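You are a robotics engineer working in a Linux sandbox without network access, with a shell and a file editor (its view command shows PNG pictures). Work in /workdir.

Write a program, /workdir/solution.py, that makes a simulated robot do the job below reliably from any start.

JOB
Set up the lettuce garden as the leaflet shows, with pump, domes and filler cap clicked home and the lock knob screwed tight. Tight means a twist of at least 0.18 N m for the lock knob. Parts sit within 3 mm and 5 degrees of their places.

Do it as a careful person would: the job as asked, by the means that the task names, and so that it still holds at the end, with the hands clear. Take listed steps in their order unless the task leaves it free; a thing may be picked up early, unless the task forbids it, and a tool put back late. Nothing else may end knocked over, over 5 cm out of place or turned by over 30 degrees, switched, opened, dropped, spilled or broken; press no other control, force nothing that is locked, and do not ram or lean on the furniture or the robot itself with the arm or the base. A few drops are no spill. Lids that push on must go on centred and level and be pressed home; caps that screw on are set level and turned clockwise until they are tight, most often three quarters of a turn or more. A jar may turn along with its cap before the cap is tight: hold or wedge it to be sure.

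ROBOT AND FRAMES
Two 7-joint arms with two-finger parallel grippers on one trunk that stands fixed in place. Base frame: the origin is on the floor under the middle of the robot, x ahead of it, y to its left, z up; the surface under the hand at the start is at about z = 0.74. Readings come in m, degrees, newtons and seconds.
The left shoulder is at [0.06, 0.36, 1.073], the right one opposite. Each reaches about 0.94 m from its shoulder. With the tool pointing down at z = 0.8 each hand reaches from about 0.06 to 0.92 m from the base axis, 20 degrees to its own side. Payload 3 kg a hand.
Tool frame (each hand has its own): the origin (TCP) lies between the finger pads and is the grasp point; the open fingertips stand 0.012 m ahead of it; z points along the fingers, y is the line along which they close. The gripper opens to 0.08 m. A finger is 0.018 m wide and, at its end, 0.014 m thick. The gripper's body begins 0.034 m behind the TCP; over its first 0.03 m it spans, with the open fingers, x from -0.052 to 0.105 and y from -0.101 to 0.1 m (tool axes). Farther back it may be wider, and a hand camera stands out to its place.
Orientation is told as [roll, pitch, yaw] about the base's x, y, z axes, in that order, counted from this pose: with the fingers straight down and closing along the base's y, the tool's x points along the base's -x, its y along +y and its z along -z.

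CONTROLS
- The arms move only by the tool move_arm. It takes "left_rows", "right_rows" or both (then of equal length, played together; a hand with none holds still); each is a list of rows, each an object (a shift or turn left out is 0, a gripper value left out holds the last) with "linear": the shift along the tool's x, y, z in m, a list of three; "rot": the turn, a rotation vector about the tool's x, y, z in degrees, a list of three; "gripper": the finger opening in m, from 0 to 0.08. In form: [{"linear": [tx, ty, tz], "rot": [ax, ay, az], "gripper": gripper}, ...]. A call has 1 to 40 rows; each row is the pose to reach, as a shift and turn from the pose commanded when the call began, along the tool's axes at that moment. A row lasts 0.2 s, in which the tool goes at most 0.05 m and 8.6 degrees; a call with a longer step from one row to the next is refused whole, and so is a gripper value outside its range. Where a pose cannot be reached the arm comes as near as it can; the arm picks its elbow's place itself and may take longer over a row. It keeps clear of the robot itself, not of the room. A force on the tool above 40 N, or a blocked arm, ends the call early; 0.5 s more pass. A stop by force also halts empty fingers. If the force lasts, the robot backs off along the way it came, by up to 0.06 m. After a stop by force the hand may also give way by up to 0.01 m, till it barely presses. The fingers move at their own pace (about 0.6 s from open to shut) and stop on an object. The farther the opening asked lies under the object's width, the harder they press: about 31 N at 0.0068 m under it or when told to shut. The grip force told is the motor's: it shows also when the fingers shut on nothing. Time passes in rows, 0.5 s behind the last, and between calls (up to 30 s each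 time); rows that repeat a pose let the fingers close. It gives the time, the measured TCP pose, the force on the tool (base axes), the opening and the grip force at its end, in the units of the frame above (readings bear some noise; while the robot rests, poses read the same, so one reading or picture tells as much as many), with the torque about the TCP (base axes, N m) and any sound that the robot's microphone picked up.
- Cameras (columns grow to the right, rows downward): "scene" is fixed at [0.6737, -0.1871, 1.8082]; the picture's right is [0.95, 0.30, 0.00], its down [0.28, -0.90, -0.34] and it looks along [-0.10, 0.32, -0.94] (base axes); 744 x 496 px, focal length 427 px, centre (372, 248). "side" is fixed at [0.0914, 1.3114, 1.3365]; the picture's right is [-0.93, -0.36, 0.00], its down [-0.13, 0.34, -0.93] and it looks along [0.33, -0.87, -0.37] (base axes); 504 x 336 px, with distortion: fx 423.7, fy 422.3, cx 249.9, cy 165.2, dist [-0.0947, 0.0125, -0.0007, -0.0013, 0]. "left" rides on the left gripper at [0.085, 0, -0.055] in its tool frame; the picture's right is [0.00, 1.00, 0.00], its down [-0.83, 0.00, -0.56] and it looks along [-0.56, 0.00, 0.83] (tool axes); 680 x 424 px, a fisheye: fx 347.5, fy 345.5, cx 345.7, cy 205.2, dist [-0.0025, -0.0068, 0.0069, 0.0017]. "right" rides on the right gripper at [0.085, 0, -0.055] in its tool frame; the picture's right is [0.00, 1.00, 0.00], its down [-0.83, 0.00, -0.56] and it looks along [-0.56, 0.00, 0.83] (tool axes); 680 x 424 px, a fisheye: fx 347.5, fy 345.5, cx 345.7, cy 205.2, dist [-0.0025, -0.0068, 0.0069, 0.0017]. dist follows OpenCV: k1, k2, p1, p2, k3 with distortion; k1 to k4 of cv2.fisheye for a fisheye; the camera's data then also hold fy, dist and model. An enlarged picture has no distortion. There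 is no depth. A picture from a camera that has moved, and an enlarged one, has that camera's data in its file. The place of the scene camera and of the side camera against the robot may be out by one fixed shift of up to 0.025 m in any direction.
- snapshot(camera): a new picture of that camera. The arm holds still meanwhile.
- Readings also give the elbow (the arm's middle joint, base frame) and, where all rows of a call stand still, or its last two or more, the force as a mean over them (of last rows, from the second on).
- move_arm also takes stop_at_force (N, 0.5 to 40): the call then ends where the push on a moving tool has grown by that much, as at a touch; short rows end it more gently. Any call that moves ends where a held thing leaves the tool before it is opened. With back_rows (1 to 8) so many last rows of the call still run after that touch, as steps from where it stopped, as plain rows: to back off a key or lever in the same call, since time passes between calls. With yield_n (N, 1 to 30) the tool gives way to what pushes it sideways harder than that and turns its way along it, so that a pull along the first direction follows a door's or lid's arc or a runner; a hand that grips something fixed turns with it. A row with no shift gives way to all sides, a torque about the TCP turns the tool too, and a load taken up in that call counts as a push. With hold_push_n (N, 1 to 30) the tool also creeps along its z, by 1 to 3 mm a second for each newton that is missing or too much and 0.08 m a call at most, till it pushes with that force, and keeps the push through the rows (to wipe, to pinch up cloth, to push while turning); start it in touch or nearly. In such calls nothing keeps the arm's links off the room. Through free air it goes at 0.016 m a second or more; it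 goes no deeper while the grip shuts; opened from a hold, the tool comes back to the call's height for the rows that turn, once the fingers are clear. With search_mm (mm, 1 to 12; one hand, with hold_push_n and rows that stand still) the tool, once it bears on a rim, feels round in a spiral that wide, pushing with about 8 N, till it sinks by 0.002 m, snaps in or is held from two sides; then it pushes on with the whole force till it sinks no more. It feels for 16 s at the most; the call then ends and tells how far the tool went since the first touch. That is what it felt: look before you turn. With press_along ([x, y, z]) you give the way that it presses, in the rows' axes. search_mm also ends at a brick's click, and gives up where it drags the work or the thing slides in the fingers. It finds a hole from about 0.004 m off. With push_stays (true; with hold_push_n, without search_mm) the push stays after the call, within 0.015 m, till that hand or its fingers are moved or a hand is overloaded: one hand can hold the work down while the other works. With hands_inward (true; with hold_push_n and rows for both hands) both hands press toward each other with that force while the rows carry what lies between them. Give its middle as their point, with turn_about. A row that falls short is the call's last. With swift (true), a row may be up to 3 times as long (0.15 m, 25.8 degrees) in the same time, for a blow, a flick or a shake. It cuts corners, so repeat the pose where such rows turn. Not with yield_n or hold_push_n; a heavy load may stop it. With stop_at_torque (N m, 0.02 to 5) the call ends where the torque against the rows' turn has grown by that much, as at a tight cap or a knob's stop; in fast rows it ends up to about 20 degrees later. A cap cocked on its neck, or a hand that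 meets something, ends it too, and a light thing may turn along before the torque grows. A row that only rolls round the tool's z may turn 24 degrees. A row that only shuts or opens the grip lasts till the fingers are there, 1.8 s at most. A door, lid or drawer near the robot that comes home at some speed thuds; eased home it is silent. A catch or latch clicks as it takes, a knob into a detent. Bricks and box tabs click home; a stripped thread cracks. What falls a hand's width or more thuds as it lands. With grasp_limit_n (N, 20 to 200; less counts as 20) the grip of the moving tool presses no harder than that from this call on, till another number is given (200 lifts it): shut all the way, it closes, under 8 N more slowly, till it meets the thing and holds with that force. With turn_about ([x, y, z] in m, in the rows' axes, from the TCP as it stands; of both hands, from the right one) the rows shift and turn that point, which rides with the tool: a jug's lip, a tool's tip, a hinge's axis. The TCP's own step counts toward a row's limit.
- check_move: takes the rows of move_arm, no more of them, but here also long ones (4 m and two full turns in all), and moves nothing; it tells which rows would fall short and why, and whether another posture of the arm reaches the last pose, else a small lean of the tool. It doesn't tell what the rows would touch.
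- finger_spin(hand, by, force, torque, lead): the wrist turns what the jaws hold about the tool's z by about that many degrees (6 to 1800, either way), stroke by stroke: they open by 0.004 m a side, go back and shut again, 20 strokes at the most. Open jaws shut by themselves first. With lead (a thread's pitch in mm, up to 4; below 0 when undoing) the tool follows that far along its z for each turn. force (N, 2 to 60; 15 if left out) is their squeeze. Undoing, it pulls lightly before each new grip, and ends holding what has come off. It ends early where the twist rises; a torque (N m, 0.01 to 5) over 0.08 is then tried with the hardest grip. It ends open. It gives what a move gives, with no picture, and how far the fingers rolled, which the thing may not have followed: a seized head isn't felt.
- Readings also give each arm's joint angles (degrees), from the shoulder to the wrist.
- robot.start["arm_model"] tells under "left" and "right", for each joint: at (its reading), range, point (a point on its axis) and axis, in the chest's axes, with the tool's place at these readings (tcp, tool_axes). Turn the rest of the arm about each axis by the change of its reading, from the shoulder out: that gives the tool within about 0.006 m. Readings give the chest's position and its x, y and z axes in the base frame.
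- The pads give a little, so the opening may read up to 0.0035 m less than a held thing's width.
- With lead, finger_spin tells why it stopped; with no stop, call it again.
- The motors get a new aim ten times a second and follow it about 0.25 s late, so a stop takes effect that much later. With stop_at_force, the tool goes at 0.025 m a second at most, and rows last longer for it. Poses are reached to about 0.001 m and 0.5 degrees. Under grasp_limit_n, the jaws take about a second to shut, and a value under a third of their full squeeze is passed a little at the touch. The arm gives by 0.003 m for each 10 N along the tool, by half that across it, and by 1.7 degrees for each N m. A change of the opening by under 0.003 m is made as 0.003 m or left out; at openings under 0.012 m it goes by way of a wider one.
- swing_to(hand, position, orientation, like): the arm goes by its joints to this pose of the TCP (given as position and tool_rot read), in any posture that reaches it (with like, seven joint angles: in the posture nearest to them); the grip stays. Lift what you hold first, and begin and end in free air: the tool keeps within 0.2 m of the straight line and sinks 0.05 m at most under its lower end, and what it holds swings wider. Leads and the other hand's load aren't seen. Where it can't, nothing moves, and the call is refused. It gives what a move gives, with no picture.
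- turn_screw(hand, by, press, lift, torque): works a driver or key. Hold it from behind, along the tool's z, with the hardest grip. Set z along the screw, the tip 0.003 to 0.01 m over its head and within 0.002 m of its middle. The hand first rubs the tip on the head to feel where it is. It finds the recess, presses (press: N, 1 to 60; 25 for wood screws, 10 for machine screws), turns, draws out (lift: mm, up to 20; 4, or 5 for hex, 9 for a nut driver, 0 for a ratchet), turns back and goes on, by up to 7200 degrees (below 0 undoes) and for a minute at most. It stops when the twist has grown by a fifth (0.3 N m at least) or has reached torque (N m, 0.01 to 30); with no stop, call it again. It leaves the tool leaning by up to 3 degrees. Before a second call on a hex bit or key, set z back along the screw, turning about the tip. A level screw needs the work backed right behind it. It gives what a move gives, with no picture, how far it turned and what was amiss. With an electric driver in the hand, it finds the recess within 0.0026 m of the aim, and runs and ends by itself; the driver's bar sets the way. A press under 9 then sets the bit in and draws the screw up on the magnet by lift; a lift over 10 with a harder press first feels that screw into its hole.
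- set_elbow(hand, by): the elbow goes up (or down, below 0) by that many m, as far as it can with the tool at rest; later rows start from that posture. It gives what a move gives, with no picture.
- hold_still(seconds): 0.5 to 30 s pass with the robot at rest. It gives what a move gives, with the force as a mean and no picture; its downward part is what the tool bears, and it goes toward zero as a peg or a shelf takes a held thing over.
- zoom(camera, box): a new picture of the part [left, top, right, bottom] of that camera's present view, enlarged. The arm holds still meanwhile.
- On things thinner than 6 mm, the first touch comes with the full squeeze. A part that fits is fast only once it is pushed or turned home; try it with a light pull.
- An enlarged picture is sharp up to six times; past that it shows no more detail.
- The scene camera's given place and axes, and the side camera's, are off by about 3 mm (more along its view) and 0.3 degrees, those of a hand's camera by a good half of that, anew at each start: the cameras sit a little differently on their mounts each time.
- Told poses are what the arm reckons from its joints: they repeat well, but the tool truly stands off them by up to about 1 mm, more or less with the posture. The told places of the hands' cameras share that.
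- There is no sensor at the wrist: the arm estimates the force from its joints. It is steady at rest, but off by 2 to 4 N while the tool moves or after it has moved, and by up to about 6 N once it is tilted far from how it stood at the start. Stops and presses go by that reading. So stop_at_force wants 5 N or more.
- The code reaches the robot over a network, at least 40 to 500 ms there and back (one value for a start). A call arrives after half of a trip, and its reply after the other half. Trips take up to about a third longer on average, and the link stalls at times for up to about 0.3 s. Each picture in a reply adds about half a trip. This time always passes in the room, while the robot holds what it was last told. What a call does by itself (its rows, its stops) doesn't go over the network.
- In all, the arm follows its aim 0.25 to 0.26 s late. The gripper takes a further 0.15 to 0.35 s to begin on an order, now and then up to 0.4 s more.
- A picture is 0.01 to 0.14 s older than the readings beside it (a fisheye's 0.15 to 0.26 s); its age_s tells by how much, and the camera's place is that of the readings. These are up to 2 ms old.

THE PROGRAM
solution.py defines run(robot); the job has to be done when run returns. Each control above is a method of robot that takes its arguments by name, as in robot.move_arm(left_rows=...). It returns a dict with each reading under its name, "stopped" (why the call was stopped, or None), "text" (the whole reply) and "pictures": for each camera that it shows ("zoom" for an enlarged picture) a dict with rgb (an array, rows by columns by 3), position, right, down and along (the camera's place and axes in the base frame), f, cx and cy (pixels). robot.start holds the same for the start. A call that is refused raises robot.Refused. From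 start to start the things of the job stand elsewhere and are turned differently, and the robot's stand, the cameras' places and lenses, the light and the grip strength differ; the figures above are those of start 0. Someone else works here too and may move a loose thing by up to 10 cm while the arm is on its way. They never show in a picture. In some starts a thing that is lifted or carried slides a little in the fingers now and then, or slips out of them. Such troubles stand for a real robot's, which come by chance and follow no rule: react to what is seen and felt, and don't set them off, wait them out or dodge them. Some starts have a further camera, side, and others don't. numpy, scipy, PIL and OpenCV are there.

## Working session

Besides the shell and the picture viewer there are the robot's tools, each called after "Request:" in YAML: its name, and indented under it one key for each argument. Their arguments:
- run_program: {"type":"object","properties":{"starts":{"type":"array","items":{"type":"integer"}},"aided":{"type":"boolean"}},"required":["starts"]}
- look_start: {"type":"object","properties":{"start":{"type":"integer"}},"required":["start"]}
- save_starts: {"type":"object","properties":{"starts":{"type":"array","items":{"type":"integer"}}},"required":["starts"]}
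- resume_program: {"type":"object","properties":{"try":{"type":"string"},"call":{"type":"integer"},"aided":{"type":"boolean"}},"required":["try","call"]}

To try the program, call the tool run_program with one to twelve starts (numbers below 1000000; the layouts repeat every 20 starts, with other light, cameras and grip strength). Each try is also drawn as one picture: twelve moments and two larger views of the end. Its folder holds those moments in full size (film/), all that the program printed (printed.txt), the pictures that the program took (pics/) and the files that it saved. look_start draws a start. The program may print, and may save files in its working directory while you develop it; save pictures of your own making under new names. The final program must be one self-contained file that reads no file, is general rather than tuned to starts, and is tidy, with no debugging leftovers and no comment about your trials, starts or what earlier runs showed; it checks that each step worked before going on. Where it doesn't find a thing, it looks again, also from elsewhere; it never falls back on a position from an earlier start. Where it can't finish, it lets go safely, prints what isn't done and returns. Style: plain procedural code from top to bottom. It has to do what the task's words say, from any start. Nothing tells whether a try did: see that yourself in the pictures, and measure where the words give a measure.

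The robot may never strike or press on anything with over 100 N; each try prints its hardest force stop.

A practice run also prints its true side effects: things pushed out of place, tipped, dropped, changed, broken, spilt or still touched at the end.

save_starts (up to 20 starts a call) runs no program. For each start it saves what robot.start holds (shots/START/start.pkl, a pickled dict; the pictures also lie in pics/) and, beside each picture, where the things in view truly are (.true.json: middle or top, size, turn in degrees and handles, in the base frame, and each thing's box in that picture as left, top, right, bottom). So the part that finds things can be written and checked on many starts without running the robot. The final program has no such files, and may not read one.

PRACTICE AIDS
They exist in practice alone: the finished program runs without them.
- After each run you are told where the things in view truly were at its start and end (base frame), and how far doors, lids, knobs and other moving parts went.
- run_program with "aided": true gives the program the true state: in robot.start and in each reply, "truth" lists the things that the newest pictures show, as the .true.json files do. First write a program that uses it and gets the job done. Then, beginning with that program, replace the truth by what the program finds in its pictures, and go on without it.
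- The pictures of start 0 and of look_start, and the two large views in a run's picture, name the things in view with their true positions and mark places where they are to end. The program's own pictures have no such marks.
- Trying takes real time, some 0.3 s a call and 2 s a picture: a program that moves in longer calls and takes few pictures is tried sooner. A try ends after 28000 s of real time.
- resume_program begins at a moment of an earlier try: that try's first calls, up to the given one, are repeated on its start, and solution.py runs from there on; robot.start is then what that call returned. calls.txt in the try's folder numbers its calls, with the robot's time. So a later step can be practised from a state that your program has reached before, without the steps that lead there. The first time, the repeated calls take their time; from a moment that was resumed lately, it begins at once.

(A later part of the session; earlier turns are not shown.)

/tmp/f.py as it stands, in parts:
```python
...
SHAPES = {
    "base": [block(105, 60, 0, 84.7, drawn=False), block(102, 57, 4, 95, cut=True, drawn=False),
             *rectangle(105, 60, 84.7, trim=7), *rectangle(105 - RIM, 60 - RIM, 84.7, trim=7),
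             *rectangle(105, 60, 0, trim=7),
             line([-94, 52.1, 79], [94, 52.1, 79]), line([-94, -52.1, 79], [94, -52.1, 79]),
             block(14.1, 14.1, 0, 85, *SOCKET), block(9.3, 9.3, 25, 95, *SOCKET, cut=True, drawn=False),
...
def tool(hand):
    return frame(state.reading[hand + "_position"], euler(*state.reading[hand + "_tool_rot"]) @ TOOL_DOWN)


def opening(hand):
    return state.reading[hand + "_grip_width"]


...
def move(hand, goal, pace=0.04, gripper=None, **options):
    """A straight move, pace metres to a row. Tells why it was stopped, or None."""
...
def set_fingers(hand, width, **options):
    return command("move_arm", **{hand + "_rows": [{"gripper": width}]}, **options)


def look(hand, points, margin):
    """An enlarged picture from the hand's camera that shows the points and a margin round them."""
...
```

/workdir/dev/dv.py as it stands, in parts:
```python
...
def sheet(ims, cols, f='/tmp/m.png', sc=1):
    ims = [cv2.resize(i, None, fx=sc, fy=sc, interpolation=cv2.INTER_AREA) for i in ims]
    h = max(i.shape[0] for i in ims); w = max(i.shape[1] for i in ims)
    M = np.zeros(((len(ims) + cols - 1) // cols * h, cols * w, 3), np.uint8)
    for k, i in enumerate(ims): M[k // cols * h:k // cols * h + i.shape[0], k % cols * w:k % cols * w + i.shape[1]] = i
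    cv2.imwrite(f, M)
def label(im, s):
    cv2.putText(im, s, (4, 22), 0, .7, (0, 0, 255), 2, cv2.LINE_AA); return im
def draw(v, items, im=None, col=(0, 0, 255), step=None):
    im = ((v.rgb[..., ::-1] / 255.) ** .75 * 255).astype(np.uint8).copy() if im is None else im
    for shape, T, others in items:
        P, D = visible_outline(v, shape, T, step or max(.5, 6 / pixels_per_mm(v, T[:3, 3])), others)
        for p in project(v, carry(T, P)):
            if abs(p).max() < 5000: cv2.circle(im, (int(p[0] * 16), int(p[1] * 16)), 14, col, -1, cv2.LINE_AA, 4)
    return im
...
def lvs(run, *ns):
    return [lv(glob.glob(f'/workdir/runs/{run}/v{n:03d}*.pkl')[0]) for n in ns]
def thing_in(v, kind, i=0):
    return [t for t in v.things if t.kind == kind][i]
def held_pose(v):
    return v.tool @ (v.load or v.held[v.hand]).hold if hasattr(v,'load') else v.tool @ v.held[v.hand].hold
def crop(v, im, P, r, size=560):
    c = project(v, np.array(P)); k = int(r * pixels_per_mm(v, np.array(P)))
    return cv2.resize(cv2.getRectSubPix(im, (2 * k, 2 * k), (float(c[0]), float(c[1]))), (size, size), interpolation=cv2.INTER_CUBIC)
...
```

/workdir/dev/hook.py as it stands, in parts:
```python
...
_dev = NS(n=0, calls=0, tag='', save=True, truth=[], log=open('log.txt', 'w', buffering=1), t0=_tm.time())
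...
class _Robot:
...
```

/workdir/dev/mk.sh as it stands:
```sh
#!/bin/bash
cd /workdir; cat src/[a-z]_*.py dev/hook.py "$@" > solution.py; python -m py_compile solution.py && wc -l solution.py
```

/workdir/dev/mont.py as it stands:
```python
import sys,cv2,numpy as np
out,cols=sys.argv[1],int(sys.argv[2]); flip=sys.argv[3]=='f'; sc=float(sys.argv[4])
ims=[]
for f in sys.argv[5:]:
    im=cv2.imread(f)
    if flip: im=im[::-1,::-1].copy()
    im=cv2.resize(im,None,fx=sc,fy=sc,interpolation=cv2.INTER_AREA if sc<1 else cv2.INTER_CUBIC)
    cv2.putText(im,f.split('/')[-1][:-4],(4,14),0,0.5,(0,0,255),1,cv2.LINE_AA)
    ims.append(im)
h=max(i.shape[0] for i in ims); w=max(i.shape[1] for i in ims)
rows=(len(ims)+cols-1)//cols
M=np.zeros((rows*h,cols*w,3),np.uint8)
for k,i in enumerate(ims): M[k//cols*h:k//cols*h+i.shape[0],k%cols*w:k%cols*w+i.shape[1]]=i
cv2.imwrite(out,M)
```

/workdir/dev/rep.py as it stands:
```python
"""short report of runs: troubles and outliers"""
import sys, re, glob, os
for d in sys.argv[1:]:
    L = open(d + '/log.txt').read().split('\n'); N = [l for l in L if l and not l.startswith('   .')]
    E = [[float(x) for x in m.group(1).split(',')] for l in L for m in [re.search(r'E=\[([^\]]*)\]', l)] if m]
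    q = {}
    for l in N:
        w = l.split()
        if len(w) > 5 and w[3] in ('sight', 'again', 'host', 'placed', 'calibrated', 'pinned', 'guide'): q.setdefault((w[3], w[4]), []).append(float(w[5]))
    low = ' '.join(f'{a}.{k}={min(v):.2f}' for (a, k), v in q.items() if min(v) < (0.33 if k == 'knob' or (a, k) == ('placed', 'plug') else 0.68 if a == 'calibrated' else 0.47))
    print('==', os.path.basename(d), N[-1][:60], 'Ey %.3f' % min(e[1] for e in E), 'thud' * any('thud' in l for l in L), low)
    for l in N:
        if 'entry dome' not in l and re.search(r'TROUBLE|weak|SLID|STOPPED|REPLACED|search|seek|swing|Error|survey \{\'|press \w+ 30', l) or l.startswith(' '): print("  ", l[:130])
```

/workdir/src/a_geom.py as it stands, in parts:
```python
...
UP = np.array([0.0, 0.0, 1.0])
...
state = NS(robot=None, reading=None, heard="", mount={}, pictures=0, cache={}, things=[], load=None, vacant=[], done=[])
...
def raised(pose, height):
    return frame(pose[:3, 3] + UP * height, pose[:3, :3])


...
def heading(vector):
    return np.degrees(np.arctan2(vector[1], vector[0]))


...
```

```bash
cd /workdir && python dev/rep.py runs/044*; grep -v '^   \.' runs/044_start133/log.txt | cut -c1-170
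```

```text
== 044_start125 #663 v138 c96 real 978 calls 663 Ey -0.401  
   #145 v33 c52 hold SLID deck 0.731 0.86 [ 0.45 -0.04 -0.09] [ 0.08 -0.25 -0.03] err -
   #193 v45 c58 weak deck 0.573 [-0.47 -0.45  0.36]
   #485 v107 c83 hold SLID dome 0.726 0.849 [-0.56 -0.21  0.93] [-0.12  0.55  0.  ] err -
== 044_start128 #662 v138 c105 real 1.02e+03 calls 662 Ey -0.398  calibrated.right=0.61
   #222 v50 c68 weak deck 0.605 [-1.09 -0.83  0.8 ]
   #484 v107 c92 hold SLID dome 0.334 0.78 [-0.16 -0.24  3.71] [-0.09  0.51 -0.  ] err -
   #585 v123 c97 hold SLID post 0.713 0.9 [-0.6  -0.31  2.77] [-0.22  0.34  0.  ] err -
   #616 v130 c99 hold SLID hood 0.175 0.904 [ 1.39 -0.31  4.48] [-0.12  0.52 -0.04] err -
== 044_start130 #661 v138 c107 real 1.07e+03 calls 661 Ey -0.399  
   #221 v50 c64 weak deck 0.626 [ 0.15 -0.81 -0.37]
   #313 v71 c76 weak deck 0.61 [-1.13  0.09  0.59]
   #484 v107 c93 hold SLID dome 0.749 0.876 [ 0.18  0.41 -1.18] [ 0.41  0.11 -0.  ] err -
== 044_start131 #661 v138 c97 real 1.01e+03 calls 661 Ey -0.399  
   #193 v45 c59 weak deck 0.55 [-0.81 -0.23  0.27]
== 044_start132 #684 v141 c100 real 1.07e+03 calls 684 Ey -0.398 thud 
== 044_start133 #376 v75 c74 real 578 calls 376 Ey -0.398  sight.pump=0.13 again.pump=0.30
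   #83 v21 c53 TROUBLE pump the pump is not where it was
   #94 v23 c56 seek pump 2 0.469 [-36.23   8.76   0.05] err -
   #122 v29 c58 hold SLID pump 0.469 0.622 [-4.2   0.08 -2.08] [ 0.03  1.36 -7.08] err -
   #129 v31 c59 entry pump STOPPED [ 0.14  0.3  11.01]
   #130 v31 c59 search pump [ 2.84  0.6  11.11]
   #130 v31 c59 TROUBLE pump the pump did not click home
   #162 v37 c61 TROUBLE pump the pump is not where it was
   #174 v39 c63 seek pump 2 0.481 [5.44 3.36 1.04] err -
   #209 v47 c66 entry pump STOPPED [1.23 0.11 9.43]
   #210 v47 c66 search pump [-2.57  0.11  9.23]
   #212 v47 c66 press pump 30 [ 0.6  -0.2   9.03] 
   #212 v47 c66 TROUBLE pump the pump did not click home
   #259 v56 c69 entry pump STOPPED [0.89 0.34 9.33]
   #260 v56 c69 search pump [0.79 1.94 9.33]
   #262 v56 c69 press pump 30 [ 0.5  -0.2   9.33] 
   #262 v56 c69 TROUBLE pump the pump did not click home
   #309 v65 c71 entry pump STOPPED [0.19 0.43 8.81]
   #310 v65 c72 search pump [4.69 1.53 8.51]
   #312 v65 c72 press pump 30 [ 0.7  -0.6   8.61] 
   #312 v65 c72 TROUBLE pump the pump did not click home
   #319 v66 c72 hold SLID pump 0.263 0.387 [-7.52  0.27  4.98] [ 0.59  3.66 -1.07] err -
   #359 v74 c74 entry pump STOPPED [ 0.8  -0.25 10.1 ]
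   #360 v74 c74 search pump [1.9  0.35 9.8 ]
   #362 v74 c74 press pump 30 [ 1.5 -0.7  9.9] 
   #362 v74 c74 TROUBLE pump the pump did not click home
#46 v12 c46 survey {} base:0.75 deck:0.95 hood:0.95 post:0.65 cap:0.90 gauge:0.76 knob:0.72 pump:0.87 basket:0.87 basket:0.86 basket:0.86 basket:0.84 plug:0.80 plug:0.79 
#46 v12 c46 way pump hand=left yaw=135 lean=0 turn=180 effort=52.7
#67 v17 c51 calibrated left 0.833 [-1.12 -1.09  1.08] err -
#79 v20 c53 pinned base 0.792 0.86 [-2.92 -2.41 -1.17] err -
#83 v21 c53 sight pump 0.128 [-9.23  0.62  0.01] err -
#83 v21 c53 TROUBLE pump the pump is not where it was
#94 v23 c56 seek pump 2 0.469 [-36.23   8.76   0.05] err -
#94 v23 c56 way pump hand=left yaw=15 lean=0 turn=0 effort=85.7
#106 v26 c58 pinned base 0.751 0.821 [-0.39  0.13 -0.78] err -
#110 v27 c58 sight pump 0.503 [-5.42 -7.12 -0.1 ] err -
#114 v28 c58 again pump 0.413 0.388 [ 0.05  0.08 -0.28] [-0.22 -0.08 -0.39] err -
#116 v28 c58 gripped pump 0.0072 [-0.04  0.46 -0.13]
#122 v29 c58 hold SLID pump 0.469 0.622 [-4.2   0.08 -2.08] [ 0.03  1.36 -7.08] err -
#126 v31 c59 host base 0.728 [-0.19 -0.12 -0.19] 0.00257 err -
#129 v31 c59 entry pump STOPPED [ 0.14  0.3  11.01]
#130 v31 c59 search pump [ 2.84  0.6  11.11]
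#130 v31 c59 TROUBLE pump the pump did not click home
#137 v32 c59 hold kept pump 0.436 0.427 [ 0.09 -0.31 -0.17] [0.1  0.23 0.46] err -
#141 v32 c59 way pump hand=left yaw=0 lean=0 turn=0 effort=109
#154 v35 c61 pinned base 0.79 0.83 [-2.59 -0.48 -1.05] err -
#158 v36 c61 sight pump 0.63 [-2.62 -2.82 -0.67] err -
#162 v37 c61 again pump 0.3 0.318 [ 3.   -0.12 -3.99] [ 0.59 -0.08 -0.11] err -
#162 v37 c61 TROUBLE pump the pump is not where it was
#174 v39 c63 seek pump 2 0.481 [5.44 3.36 1.04] err -
#174 v39 c63 way pump hand=left yaw=195 lean=0 turn=-180 effort=97.4
#186 v42 c65 pinned base 0.798 0.837 [-0.05 -0.06 -1.02] err -
#190 v43 c66 sight pump 0.486 [0.16 0.37 0.05] err -
#194 v44 c66 again pump 0.587 0.496 [ 0.51 -0.07 -0.85] [ 0.16 -0.03 -0.14] err -
#196 v44 c66 gripped pump 0.0077 [ 0.61 -0.44  0.19]
#202 v45 c66 hold kept pump 0.496 0.505 [ 0.51  0.15 -0.64] [0.76 0.86 0.39] err -
#206 v47 c66 host base 0.7 [-0.11  0.24 -0.28] 0.0183 err -
#209 v47 c66 entry pump STOPPED [1.23 0.11 9.43]
#210 v47 c66 search pump [-2.57  0.11  9.23]
#211 v47 c66 press pump 25 [ 0.5  -0.1   9.03] 
#212 v47 c66 press pump 30 [ 0.6  -0.2   9.03] 
#212 v47 c66 TROUBLE pump the pump did not click home
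#219 v48 c66 hold kept pump 0.476 0.477 [-0.04 -0.06 -0.09] [-0.3   0.06 -1.92] err -
#223 v48 c66 way pump hand=left yaw=195 lean=0 turn=-180 effort=138
#236 v51 c68 pinned base 0.79 0.857 [ 2.81 -0.39 -1.24] err -
#240 v52 c68 sight pump 0.461 [1.28 0.27 0.14] err -
#244 v53 c69 again pump 0.545 0.461 [-0.57  0.1   0.78] [ 0.05 -0.07 -0.05] err -
#246 v53 c69 gripped pump 0.0077 [-0.34  0.31 -0.93]
#252 v54 c69 hold kept pump 0.466 0.558 [ 0.61 -0.02  0.09] [0.23 0.58 0.22] err -
#256 v56 c69 host base 0.685 [-0.44  0.06 -0.09] 0.0293 err -
#259 v56 c69 entry pump STOPPED [0.89 0.34 9.33]
#260 v56 c69 search pump [0.79 1.94 9.33]
#261 v56 c69 press pump 25 [ 0.2  -0.1   9.33] 
#262 v56 c69 press pump 30 [ 0.5  -0.2   9.33] 
#262 v56 c69 TROUBLE pump the pump did not click home
#269 v57 c69 hold kept pump 0.495 0.466 [-0.11  0.02 -0.03] [ 0.02  0.1  -1.15] err -
#273 v57 c69 way pump hand=left yaw=195 lean=0 turn=-180 effort=93
#286 v60 c71 pinned base 0.721 0.829 [-0.44 -2.07 -0.84] err -
#290 v61 c71 sight pump 0.476 [ 0.91 -0.33  0.26] err -
#294 v62 c71 again pump 0.571 0.462 [ 0.41 -0.15 -0.63] [-0.05 -0.02  0.02] err -
#296 v62 c71 gripped pump 0.0077 [-0.23  0.09 -0.05]
#302 v63 c71 hold kept pump 0.423 0.525 [ 0.16 -0.05 -0.13] [0.11 0.52 1.25] err -
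#306 v65 c71 host base 0.666 [-0.01  0.32 -0.02] 0.0211 err -
#309 v65 c71 entry pump STOPPED [0.19 0.43 8.81]
#310 v65 c72 search pump [4.69 1.53 8.51]
#311 v65 c72 press pump 25 [ 0.3  -0.2   8.51] 
#312 v65 c72 press pump 30 [ 0.7  -0.6   8.61] 
#312 v65 c72 TROUBLE pump the pump did not click home
#319 v66 c72 hold SLID pump 0.263 0.387 [-7.52  0.27  4.98] [ 0.59  3.66 -1.07] err -
#323 v66 c72 way pump hand=left yaw=195 lean=0 turn=-180 effort=105
#336 v69 c74 pinned base 0.805 0.855 [-5.59 -1.69 -1.01] err -
#340 v70 c74 sight pump 0.457 [-5.84 -1.81  0.16] err -
#344 v71 c74 again pump 0.465 0.464 [ 0.72 -0.14 -0.64] [ 0.13  0.01 -0.04] err -
#346 v71 c74 gripped pump 0.0077 [ 0.24 -0.38 -0.07]
#352 v72 c74 hold kept pump 0.528 0.547 [ 0.99  0.1  -1.07] [ 0.37  1.48 -0.64] err -
#356 v74 c74 host base 0.658 [-0.13  0.18 -0.28] 0.0154 err -
#359 v74 c74 entry pump STOPPED [ 0.8  -0.25 10.1 ]
#360 v74 c74 search pump [1.9  0.35 9.8 ]
#361 v74 c74 press pump 25 [ 1.1 -0.4  9.9] 
#362 v74 c74 press pump 30 [ 1.5 -0.7  9.9] 
#362 v74 c74 TROUBLE pump the pump did not click home
#369 v75 c74 hold kept pump 0.473 0.551 [ 0.01 -0.52 -0.23] [0.11 0.51 2.66] err -
#376 v75 c74 real 578 calls 376
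```

```bash
cd /workdir && grep -v '^   \.' runs/044_start132/log.txt | tail -62 | cut -c1-170; grep -n "heard" runs/044_start132/log.txt | sed 's/ p=.*STOP/ STOP/' | cut -c1-250
```

```text
#506 v111 c86 hold kept dome 0.789 0.69 [ 0.17  0.4  -0.16] [ 0.01 -0.    0.  ] err -
#508 v112 c86 host basket 0.783 [ 0.12 -0.08  0.2 ] 0.0154 err -
#511 v112 c86 entry dome  [ 0.09 -0.71  1.5 ]
#512 v112 c86 press dome 20 [ 0.79 -0.71  0.1 ] heard: snap
#513 v112 c86 centred dome [-0.21 -0.31 -0.1 ]
#515 v112 c86 way dome hand=right yaw=60 lean=0 turn=30 effort=35.1
#522 v113 c86 sight dome 0.763 [-1.18 -1.78 -0.3 ] err -
#526 v114 c87 again dome 0.73 0.717 [-0.03 -0.04  0.01] [-0.1  -0.24  0.25] err -
#528 v114 c87 gripped dome 0.0347 [-0.03 -0.16  0.27]
#534 v115 c87 hold kept dome 0.872 0.867 [ 0.59 -0.33 -0.21] [0.02 0.16 0.  ] err -
#536 v116 c87 host basket 0.79 [ 0.19 -1.45 -0.56] 0.00953 err -
#539 v116 c87 entry dome  [0.43 0.18 1.5 ]
#540 v116 c87 press dome 20 [ 1.13  0.58 -1.  ] heard: snap
#541 v116 c87 centred dome [-0.27 -0.32 -0.8 ]
#543 v116 c87 way dome hand=right yaw=0 lean=0 turn=75 effort=34.4
#547 v117 c87 sight dome 0.858 [-1.12 -1.41 -0.24] err -
#551 v118 c87 again dome 0.824 0.661 [ 0.12 -0.03 -0.28] [-0.38 -0.31  0.3 ] err -
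#553 v118 c87 gripped dome 0.036 [-0.07 -0.38 -0.69]
#559 v119 c88 hold kept dome 0.788 0.788 [ 0.35 -0.32 -0.38] [0.11 0.17 0.  ] err -
#561 v120 c88 host basket 0.722 [ 0.23  1.09 -0.46] 0.0107 err -
#564 v120 c88 entry dome  [0.31 0.34 1.43]
#565 v120 c88 press dome 20 [ 1.91  0.44 -3.77] heard: snap
#566 v120 c88 centred dome [ 0.31 -0.16 -3.57]
#568 v120 c88 way post hand=right yaw=180 lean=24 turn=90 effort=55.1
#573 v121 c88 sight post 0.806 [-2.23 -1.91 -0.09] err -
#577 v122 c89 again post 0.849 0.805 [ 0.01 -0.04 -0.13] [0.08 0.03 0.03] err -
#579 v122 c89 gripped post 0.0177 [ 0.11 -0.46  0.56]
#585 v123 c89 hold kept post 0.798 0.845 [-0.34 -0.37  0.2 ] [-0.05 -0.19 -0.07] err -
#589 v125 c89 guide deck 0.998 [0.4795, 0.7512, 1.201] err -
#589 v125 c89 host base 0.853 [-1.93 -0.3  -0.37] 0.139 err -
#592 v125 c89 entry post  [-0.78 -0.38 55.06]
#593 v125 c89 slide post  [0.3154, -0.0845, 0.9596]
#594 v125 c89 press post 10 [0.02 0.52 0.36] 
#600 v127 c91 placed post 0.796 [-0.25 -0.36  1.05] 0.217 False err -
#600 v127 c91 way hood hand=right yaw=270 lean=10 turn=0 effort=46.1
#605 v128 c91 sight hood 0.989 [-1.96 -2.16  0.2 ] err -
#609 v129 c91 again hood 0.913 0.917 [0.19 0.04 0.85] [0.04 0.03 0.12] err -
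#611 v129 c91 gripped hood 0.0217 [-0.07  0.19 -0.02]
#616 v130 c91 hold kept hood 0.935 0.937 [ 0.14 -0.37 -0.01] [-0.42 -0.03  0.03] err -
#618 v131 c92 host post 0.707 [ 0.72 -0.26  0.06] 0.25 err -
#621 v131 c92 entry hood  [ 0.08  0.4  24.48]
#622 v131 c92 slide hood  [ 0.28 -0.1   1.38]
#623 v131 c92 press hood 8 [ 0.38  0.4  -3.42] 
#629 v133 c97 placed hood 0.913 [-0.84  0.15  0.93] 3.7 False err -
#629 v133 c98 way knob hand=right yaw=0 lean=0 turn=0 effort=22.8
#633 v134 c98 sight knob 0.637 [-2.16 -2.01  0.99] err -
#637 v135 c98 again knob 0.743 0.648 [ 0.71 -0.29 -1.21] [-0.46 -0.16  0.31] err -
#639 v135 c98 gripped knob 0.0291 [ 0.12 -0.15  0.15]
#644 v136 c98 hold kept knob 0.746 0.752 [ 0.66 -0.29 -0.27] [-0. -0. -0.] err -
#648 v136 c98 way knob hand=left yaw=0 lean=0 turn=75 effort=34.7
#655 v137 c98 sight knob 0.686 [-0.57  1.81  1.03] err -
#659 v138 c99 again knob 0.698 0.649 [ 1.24 -0.23 -1.7 ] [-0.55  0.13  0.38] err -
#661 v138 c99 gripped knob 0.0291 [-0.55 -0.35 -0.34]
#666 v139 c99 hold kept knob 0.729 0.735 [ 0.87  0.24 -1.01] [-0.  0. -0.] err -
#670 v141 c100 host hood 0.832 [-0.28  0.58  0.93] 3.25 err -
#673 v141 c100 entry knob  [-0.36  0.12  0.76]
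#674 v141 c100 press knob 5 [-0.16 -0.08  0.66] 
#675 v141 c100 spin 1.12e+03 [0.755, 0.1093, 1.0114] None
#676 v141 c100 spin 2.02e+03 [0.7542, 0.109, 1.0084] None
#677 v141 c100 spin 2.2e+03 [0.7548, 0.1099, 1.0075] the twist at the wrist rose to the torque asked for
#678 v141 c100 spin 2.21e+03 [0.7551, 0.1104, 1.0073] the twist at the wrist rose to the torque asked for
#684 v141 c100 real 1.07e+03 calls 684
63:   .103 t=173.3 move_arm {'left_rows': 8, 'hold_push_n': 25} STOP=None | heard: snap
64:#103 v25 c55 press pump 25 [ 0.24 -0.9   0.15] heard: snap
139:   .197 t=316.9 move_arm {'right_rows': 8, 'hold_push_n': 22} STOP=None | heard: snap
140:#197 v45 c65 press cap 22 [ 0.95  0.21 -1.34] heard: snap
397:   .487 t=728.5 move_arm {'left_rows': 8, 'hold_push_n': 20} STOP=None | heard: snap
398:#487 v108 c85 press dome 20 [ 0.94 -0.53  0.28] heard: snap
423:   .512 t=765.9 move_arm {'left_rows': 8, 'hold_push_n': 20} STOP=None | heard: snap
424:#512 v112 c86 press dome 20 [ 0.79 -0.71  0.1 ] heard: snap
452:   .540 t=810.1 move_arm {'right_rows': 8, 'hold_push_n': 20} STOP=None | heard: snap
453:#540 v116 c87 press dome 20 [ 1.13  0.58 -1.  ] heard: snap
478:   .565 t=847.0 move_arm {'right_rows': 8, 'hold_push_n': 20} STOP=None | heard: snap
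479:#565 v120 c88 press dome 20 [ 1.91  0.44 -3.77] heard: snap
486:   .570 t=860.1 swing_to {'hand': 'right', 'position': [0.7536056349493176, -0.28864275638509057, 1.0279484590747625], 'like': [6.327541571005996, 14.492443335253036, 0.0, 108.68190749017391, 0.0, 56.82564917457306, -176.1644879093589], 'orientat
```

View /workdir/runs/044_start132/film.png

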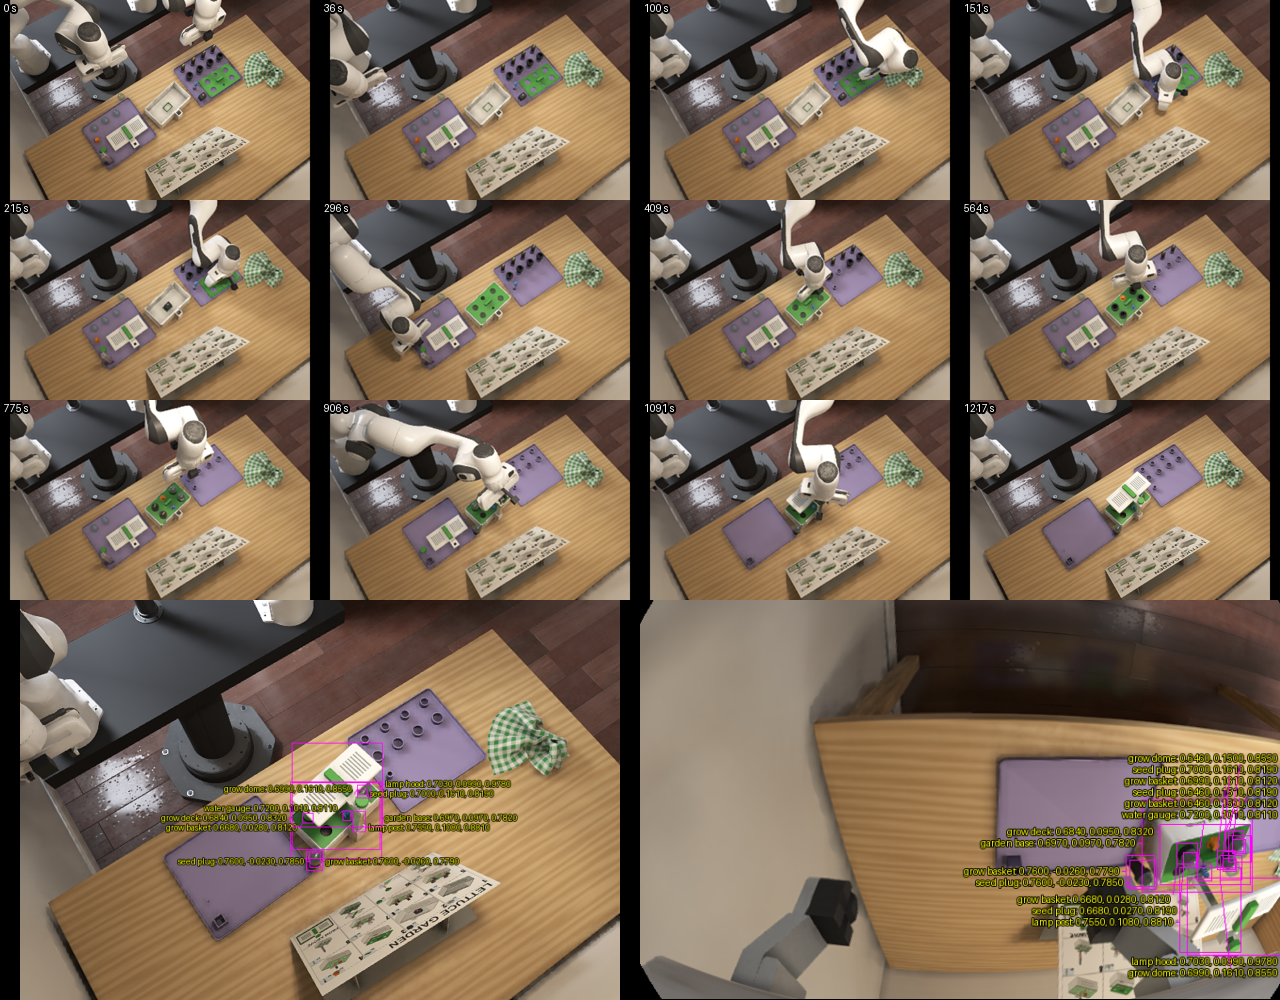

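```bash
cd /workdir && grep -E '^   \.(56[2-9]|57[0-1]) ' runs/044_start132/log.txt | sed 's/ E=.*STOP/ STOP/' | cut -c1-420; echo; grep -E '^   \.(54[0-3]) ' runs/044_start132/log.txt | sed 's/ E=.*STOP/ STOP/' | cut -c1-300; python dev/mont.py /tmp/m.png 4 n 0.55 runs/044_start132/v11[789]*.jpg runs/044_start132/v12[0-4]*.jpg
```

```text
   .562 t=841.0 move_arm {'right_rows': 1} p=[0.7222, 0.0387, 0.8777] r=[0.1, -0.2, -4.3] F=[-2.0, -0.9, -0.5] M=[0.03, -0.04, -0.12] w=0.036 g=20.2 STOP=None | 
   .563 t=842.8 move_arm {'right_rows': 6, 'stop_at_force': 8} p=[0.7225, 0.0379, 0.8656] r=[0.0, -0.1, -4.3] F=[-0.3, 0.4, -1.6] M=[-0.17, 0.09, 0.0] w=0.036 g=20.6 STOP=None | 
   .564 t=844.8 move_arm {'right_rows': 7, 'stop_at_force': 6} p=[0.7233, 0.0386, 0.8609] r=[0.1, -0.2, -4.8] F=[-1.2, 0.0, 2.3] M=[0.11, 0.26, -0.09] w=0.036 g=20.2 STOP=None | 
   .565 t=847.0 move_arm {'right_rows': 8, 'hold_push_n': 20} p=[0.7249, 0.0387, 0.8557] r=[0.2, -0.6, -4.8] F=[-6.5, -3.5, 19.7] M=[0.02, 0.01, -0.05] w=0.0357 g=20.1 STOP=None | heard: snap
   .566 t=849.3 move_arm {'right_rows': 8, 'hold_push_n': 5} p=[0.7233, 0.0381, 0.8559] r=[0.4, -0.5, -4.8] F=[-0.1, 0.2, 4.6] M=[0.23, -0.11, -0.11] w=0.0357 g=20.1 STOP=None | 
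   .567 t=851.2 move_arm {'right_rows': 1} p=[0.7233, 0.038, 0.8561] r=[0.4, -0.5, -4.8] F=[-1.2, 0.6, -0.9] M=[0.26, -0.03, -0.12] w=0.0428 g=0.1 STOP=None | 
   .568 t=852.9 move_arm {'right_rows': 5} p=[0.7223, 0.038, 0.9117] r=[0.6, -0.1, -4.8] F=[0.1, 0.2, -2.1] M=[0.22, 0.16, -0.15] w=0.0428 g=0.1 STOP=None | 
   .569 t=854.5 move_arm {'right_rows': 5} p=[0.7214, 0.0388, 1.028] r=[0.3, 0.0, -4.8] F=[-1.3, -0.8, -0.9] M=[-0.05, -0.05, -0.22] w=0.0428 g=0.0 STOP=None | 
   .570 t=860.1 swing_to {'hand': 'right', 'position': [0.7536056349493176, -0.28864275638509057, 1.0279484590747625], 'like': [6.327541571005996, 14.492443335253036, 0.0, 108.68190749017391, 0.0, 56.82564917457306, -176.1644879093589], 'orientation': [-0.00010675608261589055, 24.00006411614501, -177.50797051963508]} p=[0.7539, -0.2887, 1.0281] r=[0.2, 24.0, -177.5] F=[-0.7, 0.2, -2.2] M=[0.18, 0.05, -0.11] w=0.0428 
   .571 t=861.4 move_arm {'right_rows': 1} p=[0.7531, -0.2886, 1.0081] r=[-0.3, 24.1, -177.8] F=[-0.9, -0.3, -1.6] M=[0.27, 0.09, -0.16] w=0.0797 g=0.1 STOP=None | 

   .540 t=810.1 move_arm {'right_rows': 8, 'hold_push_n': 20} p=[0.671, 0.028, 0.8595] r=[0.1, -0.8, 10.2] F=[-4.2, -5.2, 20.3] M=[0.27, -0.01, -0.09] w=0.0344 g=22.3 STOP=None | heard: snap
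   .541 t=812.4 move_arm {'right_rows': 8, 'hold_push_n': 5} p=[0.6696, 0.0271, 0.8597] r=[0.1, -0.7, 10.3] F=[0.8, -1.3, 5.0] M=[0.43, 0.05, -0.15] w=0.0344 g=22.7 STOP=None | 
   .542 t=814.0 move_arm {'right_rows': 1} p=[0.6695, 0.027, 0.8597] r=[0.1, -0.8, 10.3] F=[-0.2, -1.7, 0.0] M=[0.39, 0.12, -0.15] w=0.0434 g=0.0 STOP=None | 
   .543 t=815.6 move_arm {'right_rows': 5} p=[0.6697, 0.0273, 0.9168] r=[-0.2, -0.4, 10.3] F=[-0.1, -0.9, -1.0] M=[0.26, 0.04, -0.12] w=0.0434 g=0.1 STOP=None | 
```

View /tmp/m.png

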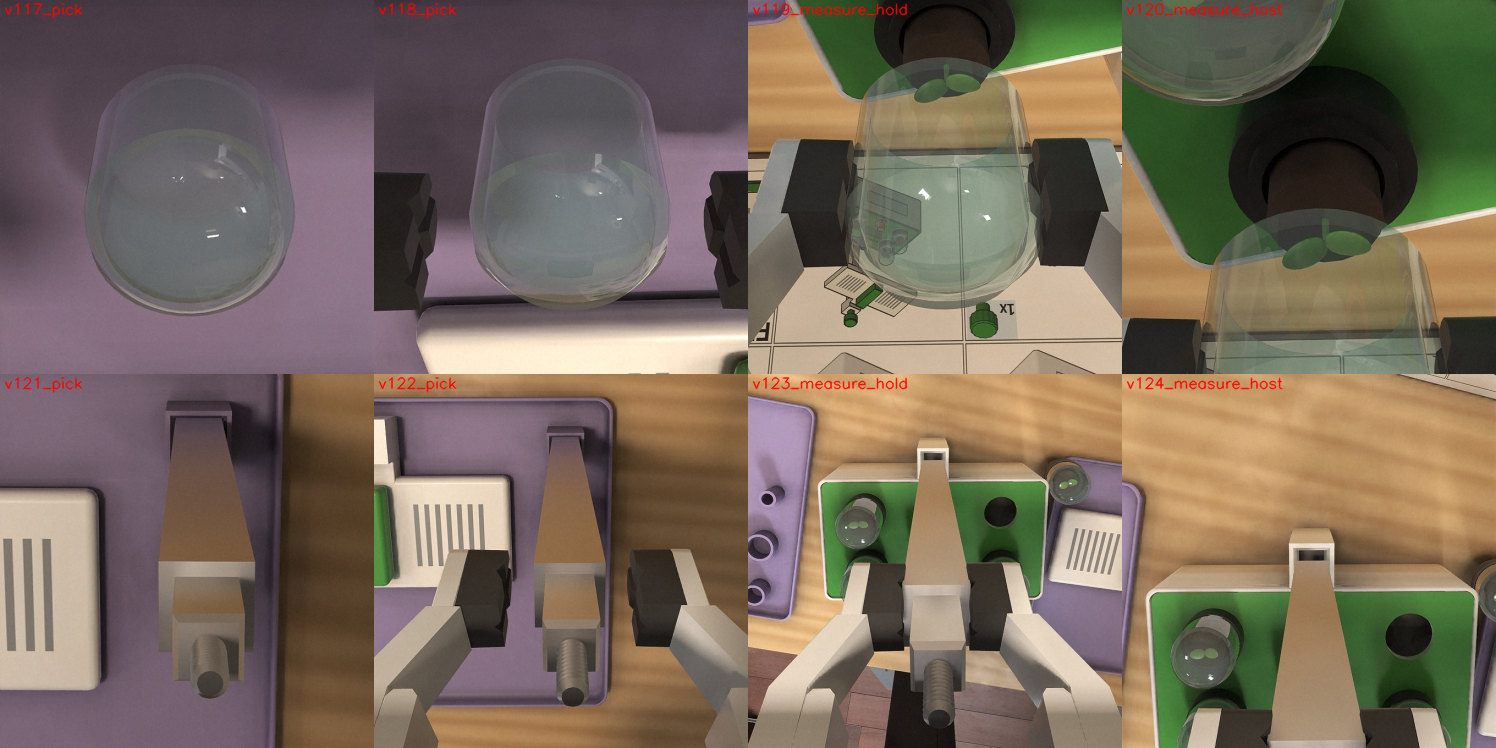

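```bash
cd /workdir && cat dev/probe.sh dev/m_probe.py; sed -n '564,572p' runs/044_start132/calls.txt; cat > /tmp/p.py <<'E'

def run(robot):
    state.robot, state.reading = _Robot(robot), robot.start
    h = 'right'
    def L(): 
        v = look(h, tool(h)[:3, 3] - UP * 0.01, 0.045); print(_dev.n, tool(h)[:3, 3].round(4).tolist(), opening(h), state.reading['text'].count('thud'))
    L(); set_fingers(h, 0.0433); L()
    move(h, raised(tool(h), 0.06), pace=0.02); L()
    move(h, raised(tool(h), 0.06), pace=0.02); L()
    set_fingers(h, 0.047); L()
E
dev/mk.sh /tmp/p.py
```

```text
#!/bin/bash
cd /workdir; cat src/[a-d]_*.py > solution.py; python - "$1" <<'EOP' >> solution.py
import sys
print(open('dev/m_probe.py').read().replace('PROBE', sys.argv[1]))
EOP
python -m py_compile solution.py
def show(tag, hand, start):
    r = state.reading
    print(tag, ((tool(hand) - start)[:3, 3] / MM).round(1), r[hand + "_wrist_force"], r["stopped"], state.heard,
          [(t["name"][-5:], t["centre"]) for t in r.get("truth", []) if t["name"].endswith(("deck", "base")) or norm(np.array(t["centre"][:2]) - start[:2, 3]) < 0.01])
    state.heard = ""
def pr(hand, force, tilt=0, shift=(0, 0, 0)):
    R = tool(hand)[:3, :3]
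    inward = unit((shoulder(hand) - tool(hand)[:3, 3]) * [1, 1, 0])
    command("move_arm", **{hand + "_rows": [{"linear": (R.T @ np.array(shift) * min(1, (k + 1) / 5)).tolist()} for k in range(8)]}, hold_push_n=force, press_along=(R.T @ unit(-UP + tilt * inward)).tolist())
def run(robot):
    state.robot, state.reading = robot, robot.start
    hand = min(HANDS, key=lambda h: tool(h)[2, 3]); start = tool(hand)
    show("start", hand, start)
    PROBE
    set_fingers(hand, 0.0433); show("open", hand, start)
    move(hand, raised(tool(hand), 0.05), pace=0.02); show("up", hand, start)
    state.reading = robot.snapshot(camera=hand); state.reading.setdefault(hand + "_position", None)
    print([(t["name"][-5:], t["centre"]) for t in state.reading.get("truth", []) if t["name"].endswith(("deck", "base")) or norm(np.array(t["centre"][:2]) - start[:2, 3]) < 0.01])
564 844.8 s move_arm
565 847.0 s move_arm
566 849.3 s move_arm
567 851.2 s move_arm
568 852.9 s move_arm
569 854.5 s move_arm
570 860.1 s swing_to
571 861.4 s move_arm
572 862.5 s hold_still
1568 solution.py
```

Request:
resume_program:
  try: "044_start132"
  call: 566

```text
start 132: the program crashed; ended at 850 s after 1 calls; force stops 0; side effects: garden dome2 is still touched; picture: runs/045_start132/film.png
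truly, at the start (base frame, m): garden base middle [0.695, 0.098, 0.782], turned -80.0 degrees; grow deck middle [0.712, 0.415, 0.757], turned -90.0 degrees; water gauge middle [0.675, 0.275, 0.785], turned -90.0 degrees; grow basket middle [0.612, 0.487, 0.771], turned -90.0 degrees; seed plug middle [0.553, 0.487, 0.774], turned -90.0 degrees; grow basket middle [0.612, 0.419, 0.771], turned -90.0 degrees; seed plug middle [0.553, 0.419, 0.774], turned -90.0 degrees; grow basket middle [0.612, 0.351, 0.771], turned -90.0 degrees; seed plug middle [0.553, 0.351, 0.774], turned -90.0 degrees; grow basket middle [0.612, 0.283, 0.771], turned -90.0 degrees; seed plug middle [0.553, 0.283, 0.774], turned -90.0 degrees; lamp post middle [0.751, -0.29, 0.859], turned -88.0 degrees; lamp hood middle [0.699, -0.149, 0.757], turned -88.0 degrees; water pump middle [0.74, 0.275, 0.768], turned -90.0 degrees; grow dome middle [0.5, -0.075, 0.758], turned 160.0 degrees; grow dome middle [0.563, -0.142, 0.762], turned -88.0 degrees
truly, at the end (base frame, m): garden base middle [0.697, 0.097, 0.782], turned -79.0 degrees; grow deck middle [0.684, 0.095, 0.832], turned -80.0 degrees; water gauge middle [0.72, 0.101, 0.811], turned -95.0 degrees; grow basket middle [0.721, 0.039, 0.813], turned -79.0 degrees; seed plug middle [0.721, 0.038, 0.819], turned -94.0 degrees; grow basket middle [0.668, 0.028, 0.812], turned -126.0 degrees; seed plug middle [0.669, 0.027, 0.819], turned -65.0 degrees; grow basket middle [0.647, 0.15, 0.813], turned -123.0 degrees; seed plug middle [0.646, 0.151, 0.819], turned -65.0 degrees; grow basket middle [0.699, 0.161, 0.812], turned -50.0 degrees; seed plug middle [0.7, 0.161, 0.819], turned -95.0 degrees; lamp post middle [0.751, -0.29, 0.859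], turned -88.0 degrees; lamp hood middle [0.699, -0.149, 0.757], turned -88.0 degrees; water pump middle [0.683, 0.095, 0.77], turned -79.0 degrees; grow dome middle [0.647, 0.15, 0.855], turned 156.0 degrees; grow dome middle [0.699, 0.161, 0.855], turned -47.0 degrees
Traceback (most recent call last):
  File "solution.py", line 1565, in run
    L(); set_fingers(h, 0.0433); L()
    ~^^
  File "solution.py", line 1564, in L
    v = look(h, tool(h)[:3, 3] - UP * 0.01, 0.045); print(_dev.n, tool(h)[:3, 3].round(4).tolist(), opening(h), state.reading['text'].count('thud'))
  File "solution.py", line 1540, in look
    v = _look(hand, point, radius); _dev.n += 1; v.name = f'v{_dev.n:03d}_{[f.name for f in _tb.extract_stack(limit=3) if not f.name.startswith("look")][-1]}'
  File "solution.py", line 561, in look
    lens = state.robot.start["pictures"][hand]
           ~~~~~~~~~~~~~~~~~~~~~~~~~~~~~^^^^^^
KeyError: 'right'
```

```bash
cd /workdir && sed -i "s/^    h = 'right'/    h = 'right'; robot.start['pictures'][h] = robot.snapshot(camera=h)['pictures'][h]/" /tmp/p.py && dev/mk.sh /tmp/p.py
```

```text
1568 solution.py
```

Request:
resume_program:
  try: "044_start132"
  call: 566

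```text
start 132: the program ran to its end; ended at 862 s after 15 calls; force stops 0; side effects: none; picture: runs/046_start132/film.png
truly, at the start (base frame, m): garden base middle [0.695, 0.098, 0.782], turned -80.0 degrees; grow deck middle [0.712, 0.415, 0.757], turned -90.0 degrees; water gauge middle [0.675, 0.275, 0.785], turned -90.0 degrees; grow basket middle [0.612, 0.487, 0.771], turned -90.0 degrees; seed plug middle [0.553, 0.487, 0.774], turned -90.0 degrees; grow basket middle [0.612, 0.419, 0.771], turned -90.0 degrees; seed plug middle [0.553, 0.419, 0.774], turned -90.0 degrees; grow basket middle [0.612, 0.351, 0.771], turned -90.0 degrees; seed plug middle [0.553, 0.351, 0.774], turned -90.0 degrees; grow basket middle [0.612, 0.283, 0.771], turned -90.0 degrees; seed plug middle [0.553, 0.283, 0.774], turned -90.0 degrees; lamp post middle [0.751, -0.29, 0.859], turned -88.0 degrees; lamp hood middle [0.699, -0.149, 0.757], turned -88.0 degrees; water pump middle [0.74, 0.275, 0.768], turned -90.0 degrees; grow dome middle [0.5, -0.075, 0.758], turned 160.0 degrees; grow dome middle [0.563, -0.142, 0.762], turned -88.0 degrees
truly, at the end (base frame, m): garden base middle [0.697, 0.097, 0.782], turned -79.0 degrees; grow deck middle [0.684, 0.095, 0.832], turned -79.0 degrees; water gauge middle [0.72, 0.101, 0.811], turned -95.0 degrees; grow basket middle [0.72, 0.038, 0.812], turned -77.0 degrees; seed plug middle [0.72, 0.039, 0.819], turned -94.0 degrees; grow basket middle [0.668, 0.028, 0.812], turned -126.0 degrees; seed plug middle [0.669, 0.027, 0.819], turned -65.0 degrees; grow basket middle [0.646, 0.15, 0.812], turned -123.0 degrees; seed plug middle [0.646, 0.151, 0.819], turned -65.0 degrees; grow basket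 middle [0.699, 0.161, 0.812], turned -50.0 degrees; seed plug middle [0.7, 0.161, 0.819], turned -95.0 degrees; lamp post middle [0.751, -0.29, 0.859], turned -88.0 degrees; lamp hood middle [0.699, -0.149, 0.757], turned -88.0 degrees; grow dome middle [0.646, 0.15, 0.855], turned 156.0 degrees; grow dome middle [0.699, 0.161, 0.855], turned -47.0 degrees; grow dome middle [0.72, 0.038, 0.855], turned -91.0 degrees
1 [0.7232, 0.038, 0.8557] 0.036 0
2 [0.7232, 0.038, 0.8559] 0.0428 0
3 [0.7224, 0.0378, 0.9114] 0.0428 0
4 [0.7223, 0.038, 0.9715] 0.0428 0
5 [0.7224, 0.038, 0.9716] 0.0468 0
```

```bash
cd /workdir && python dev/mont.py /tmp/m.png 3 n 0.75 runs/046_start132/v*.jpg
```

```text
(no output)
```

View /tmp/m.png

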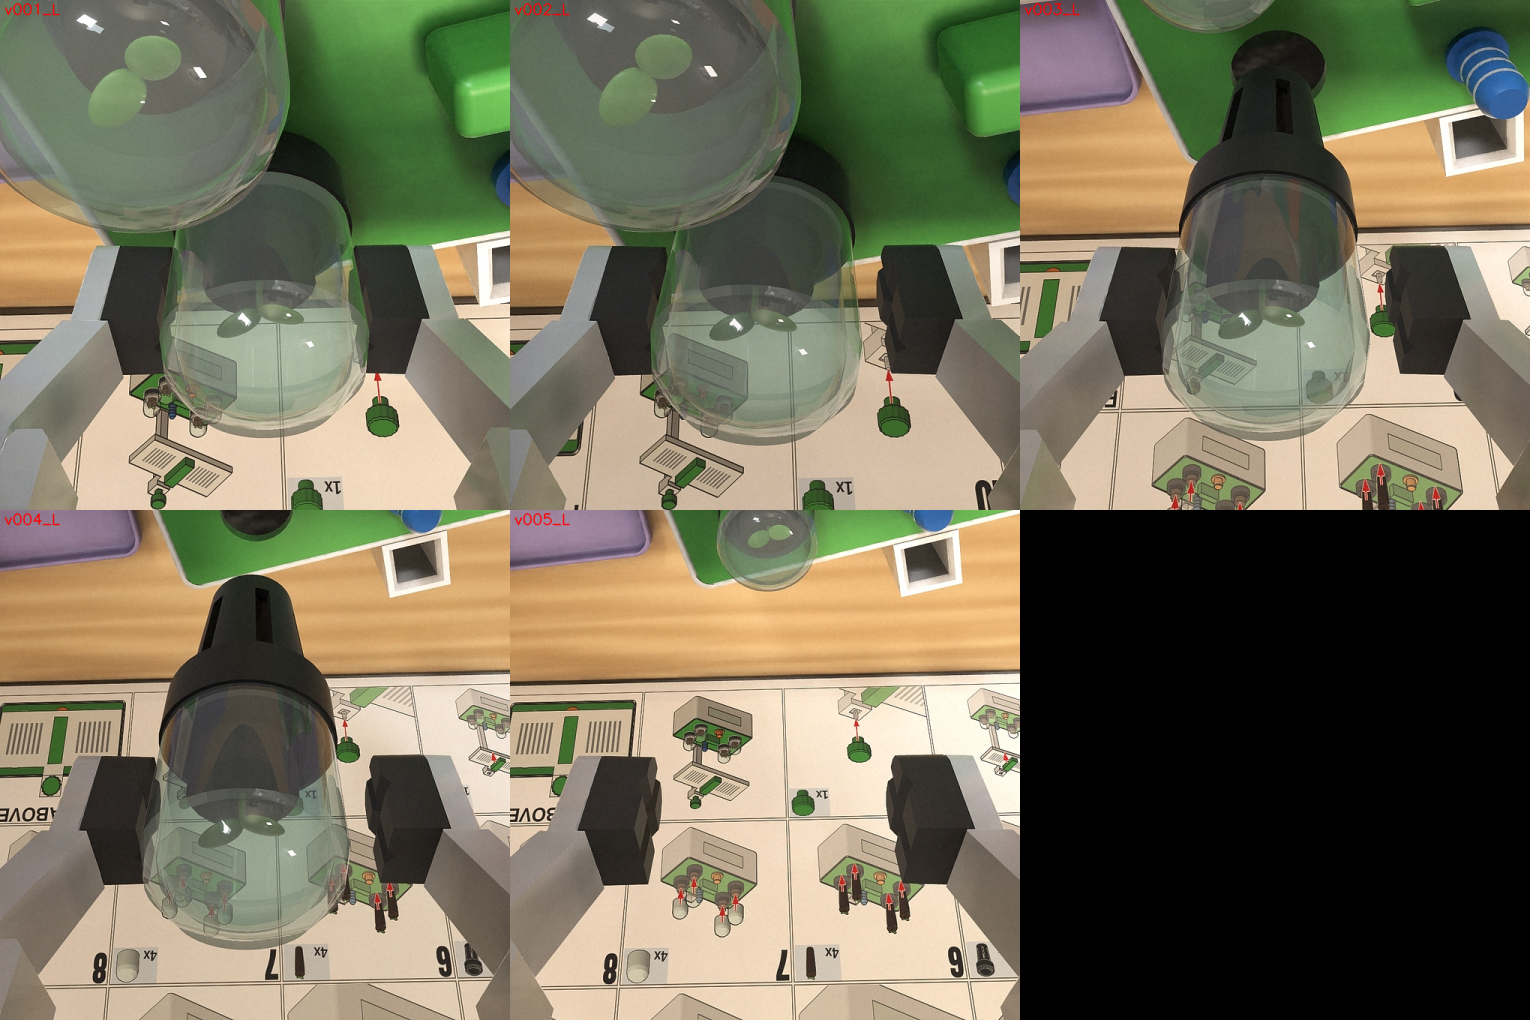

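```bash
cd /workdir && cat > /tmp/a.py <<'E'
exec(open('/workdir/dev/dv.py').read())
ims=[]
for n,m in ((21,21),(22,24),(23,24),(27,28),(28,29),(29,30),(43,44),(44,45)):
    v,w=lvs('044_start133',n,m); p=thing_in(w,'pump').pose
    if n==29: p=held_pose(w)
    print(n,p[:3,3].round(4).tolist(),heading(p[:,0]))
    im=draw(v,[(SHAPES['pump'],p,[])]); ims.append(label(crop(v,im,p[:3,3]+UP*.025,55,380),str(n)))
sheet(ims,4)
E
python /tmp/a.py
```

```text
21 [0.6396, 0.1689, 0.744] 89.46048343010573
22 [0.6033, 0.1776, 0.744] 0.7015847281280151
23 [0.6033, 0.1776, 0.744] 0.7015847281280151
27 [0.5979, 0.1705, 0.7439] 3.464076634890485
28 [0.598, 0.1706, 0.7436] 3.5773976762955693
29 [0.574, 0.0102, 0.7816] 10.43943429658476
43 [0.601, 0.1715, 0.7441] 145.7043322574298
44 [0.6015, 0.1714, 0.7432] 145.48185498472992
```

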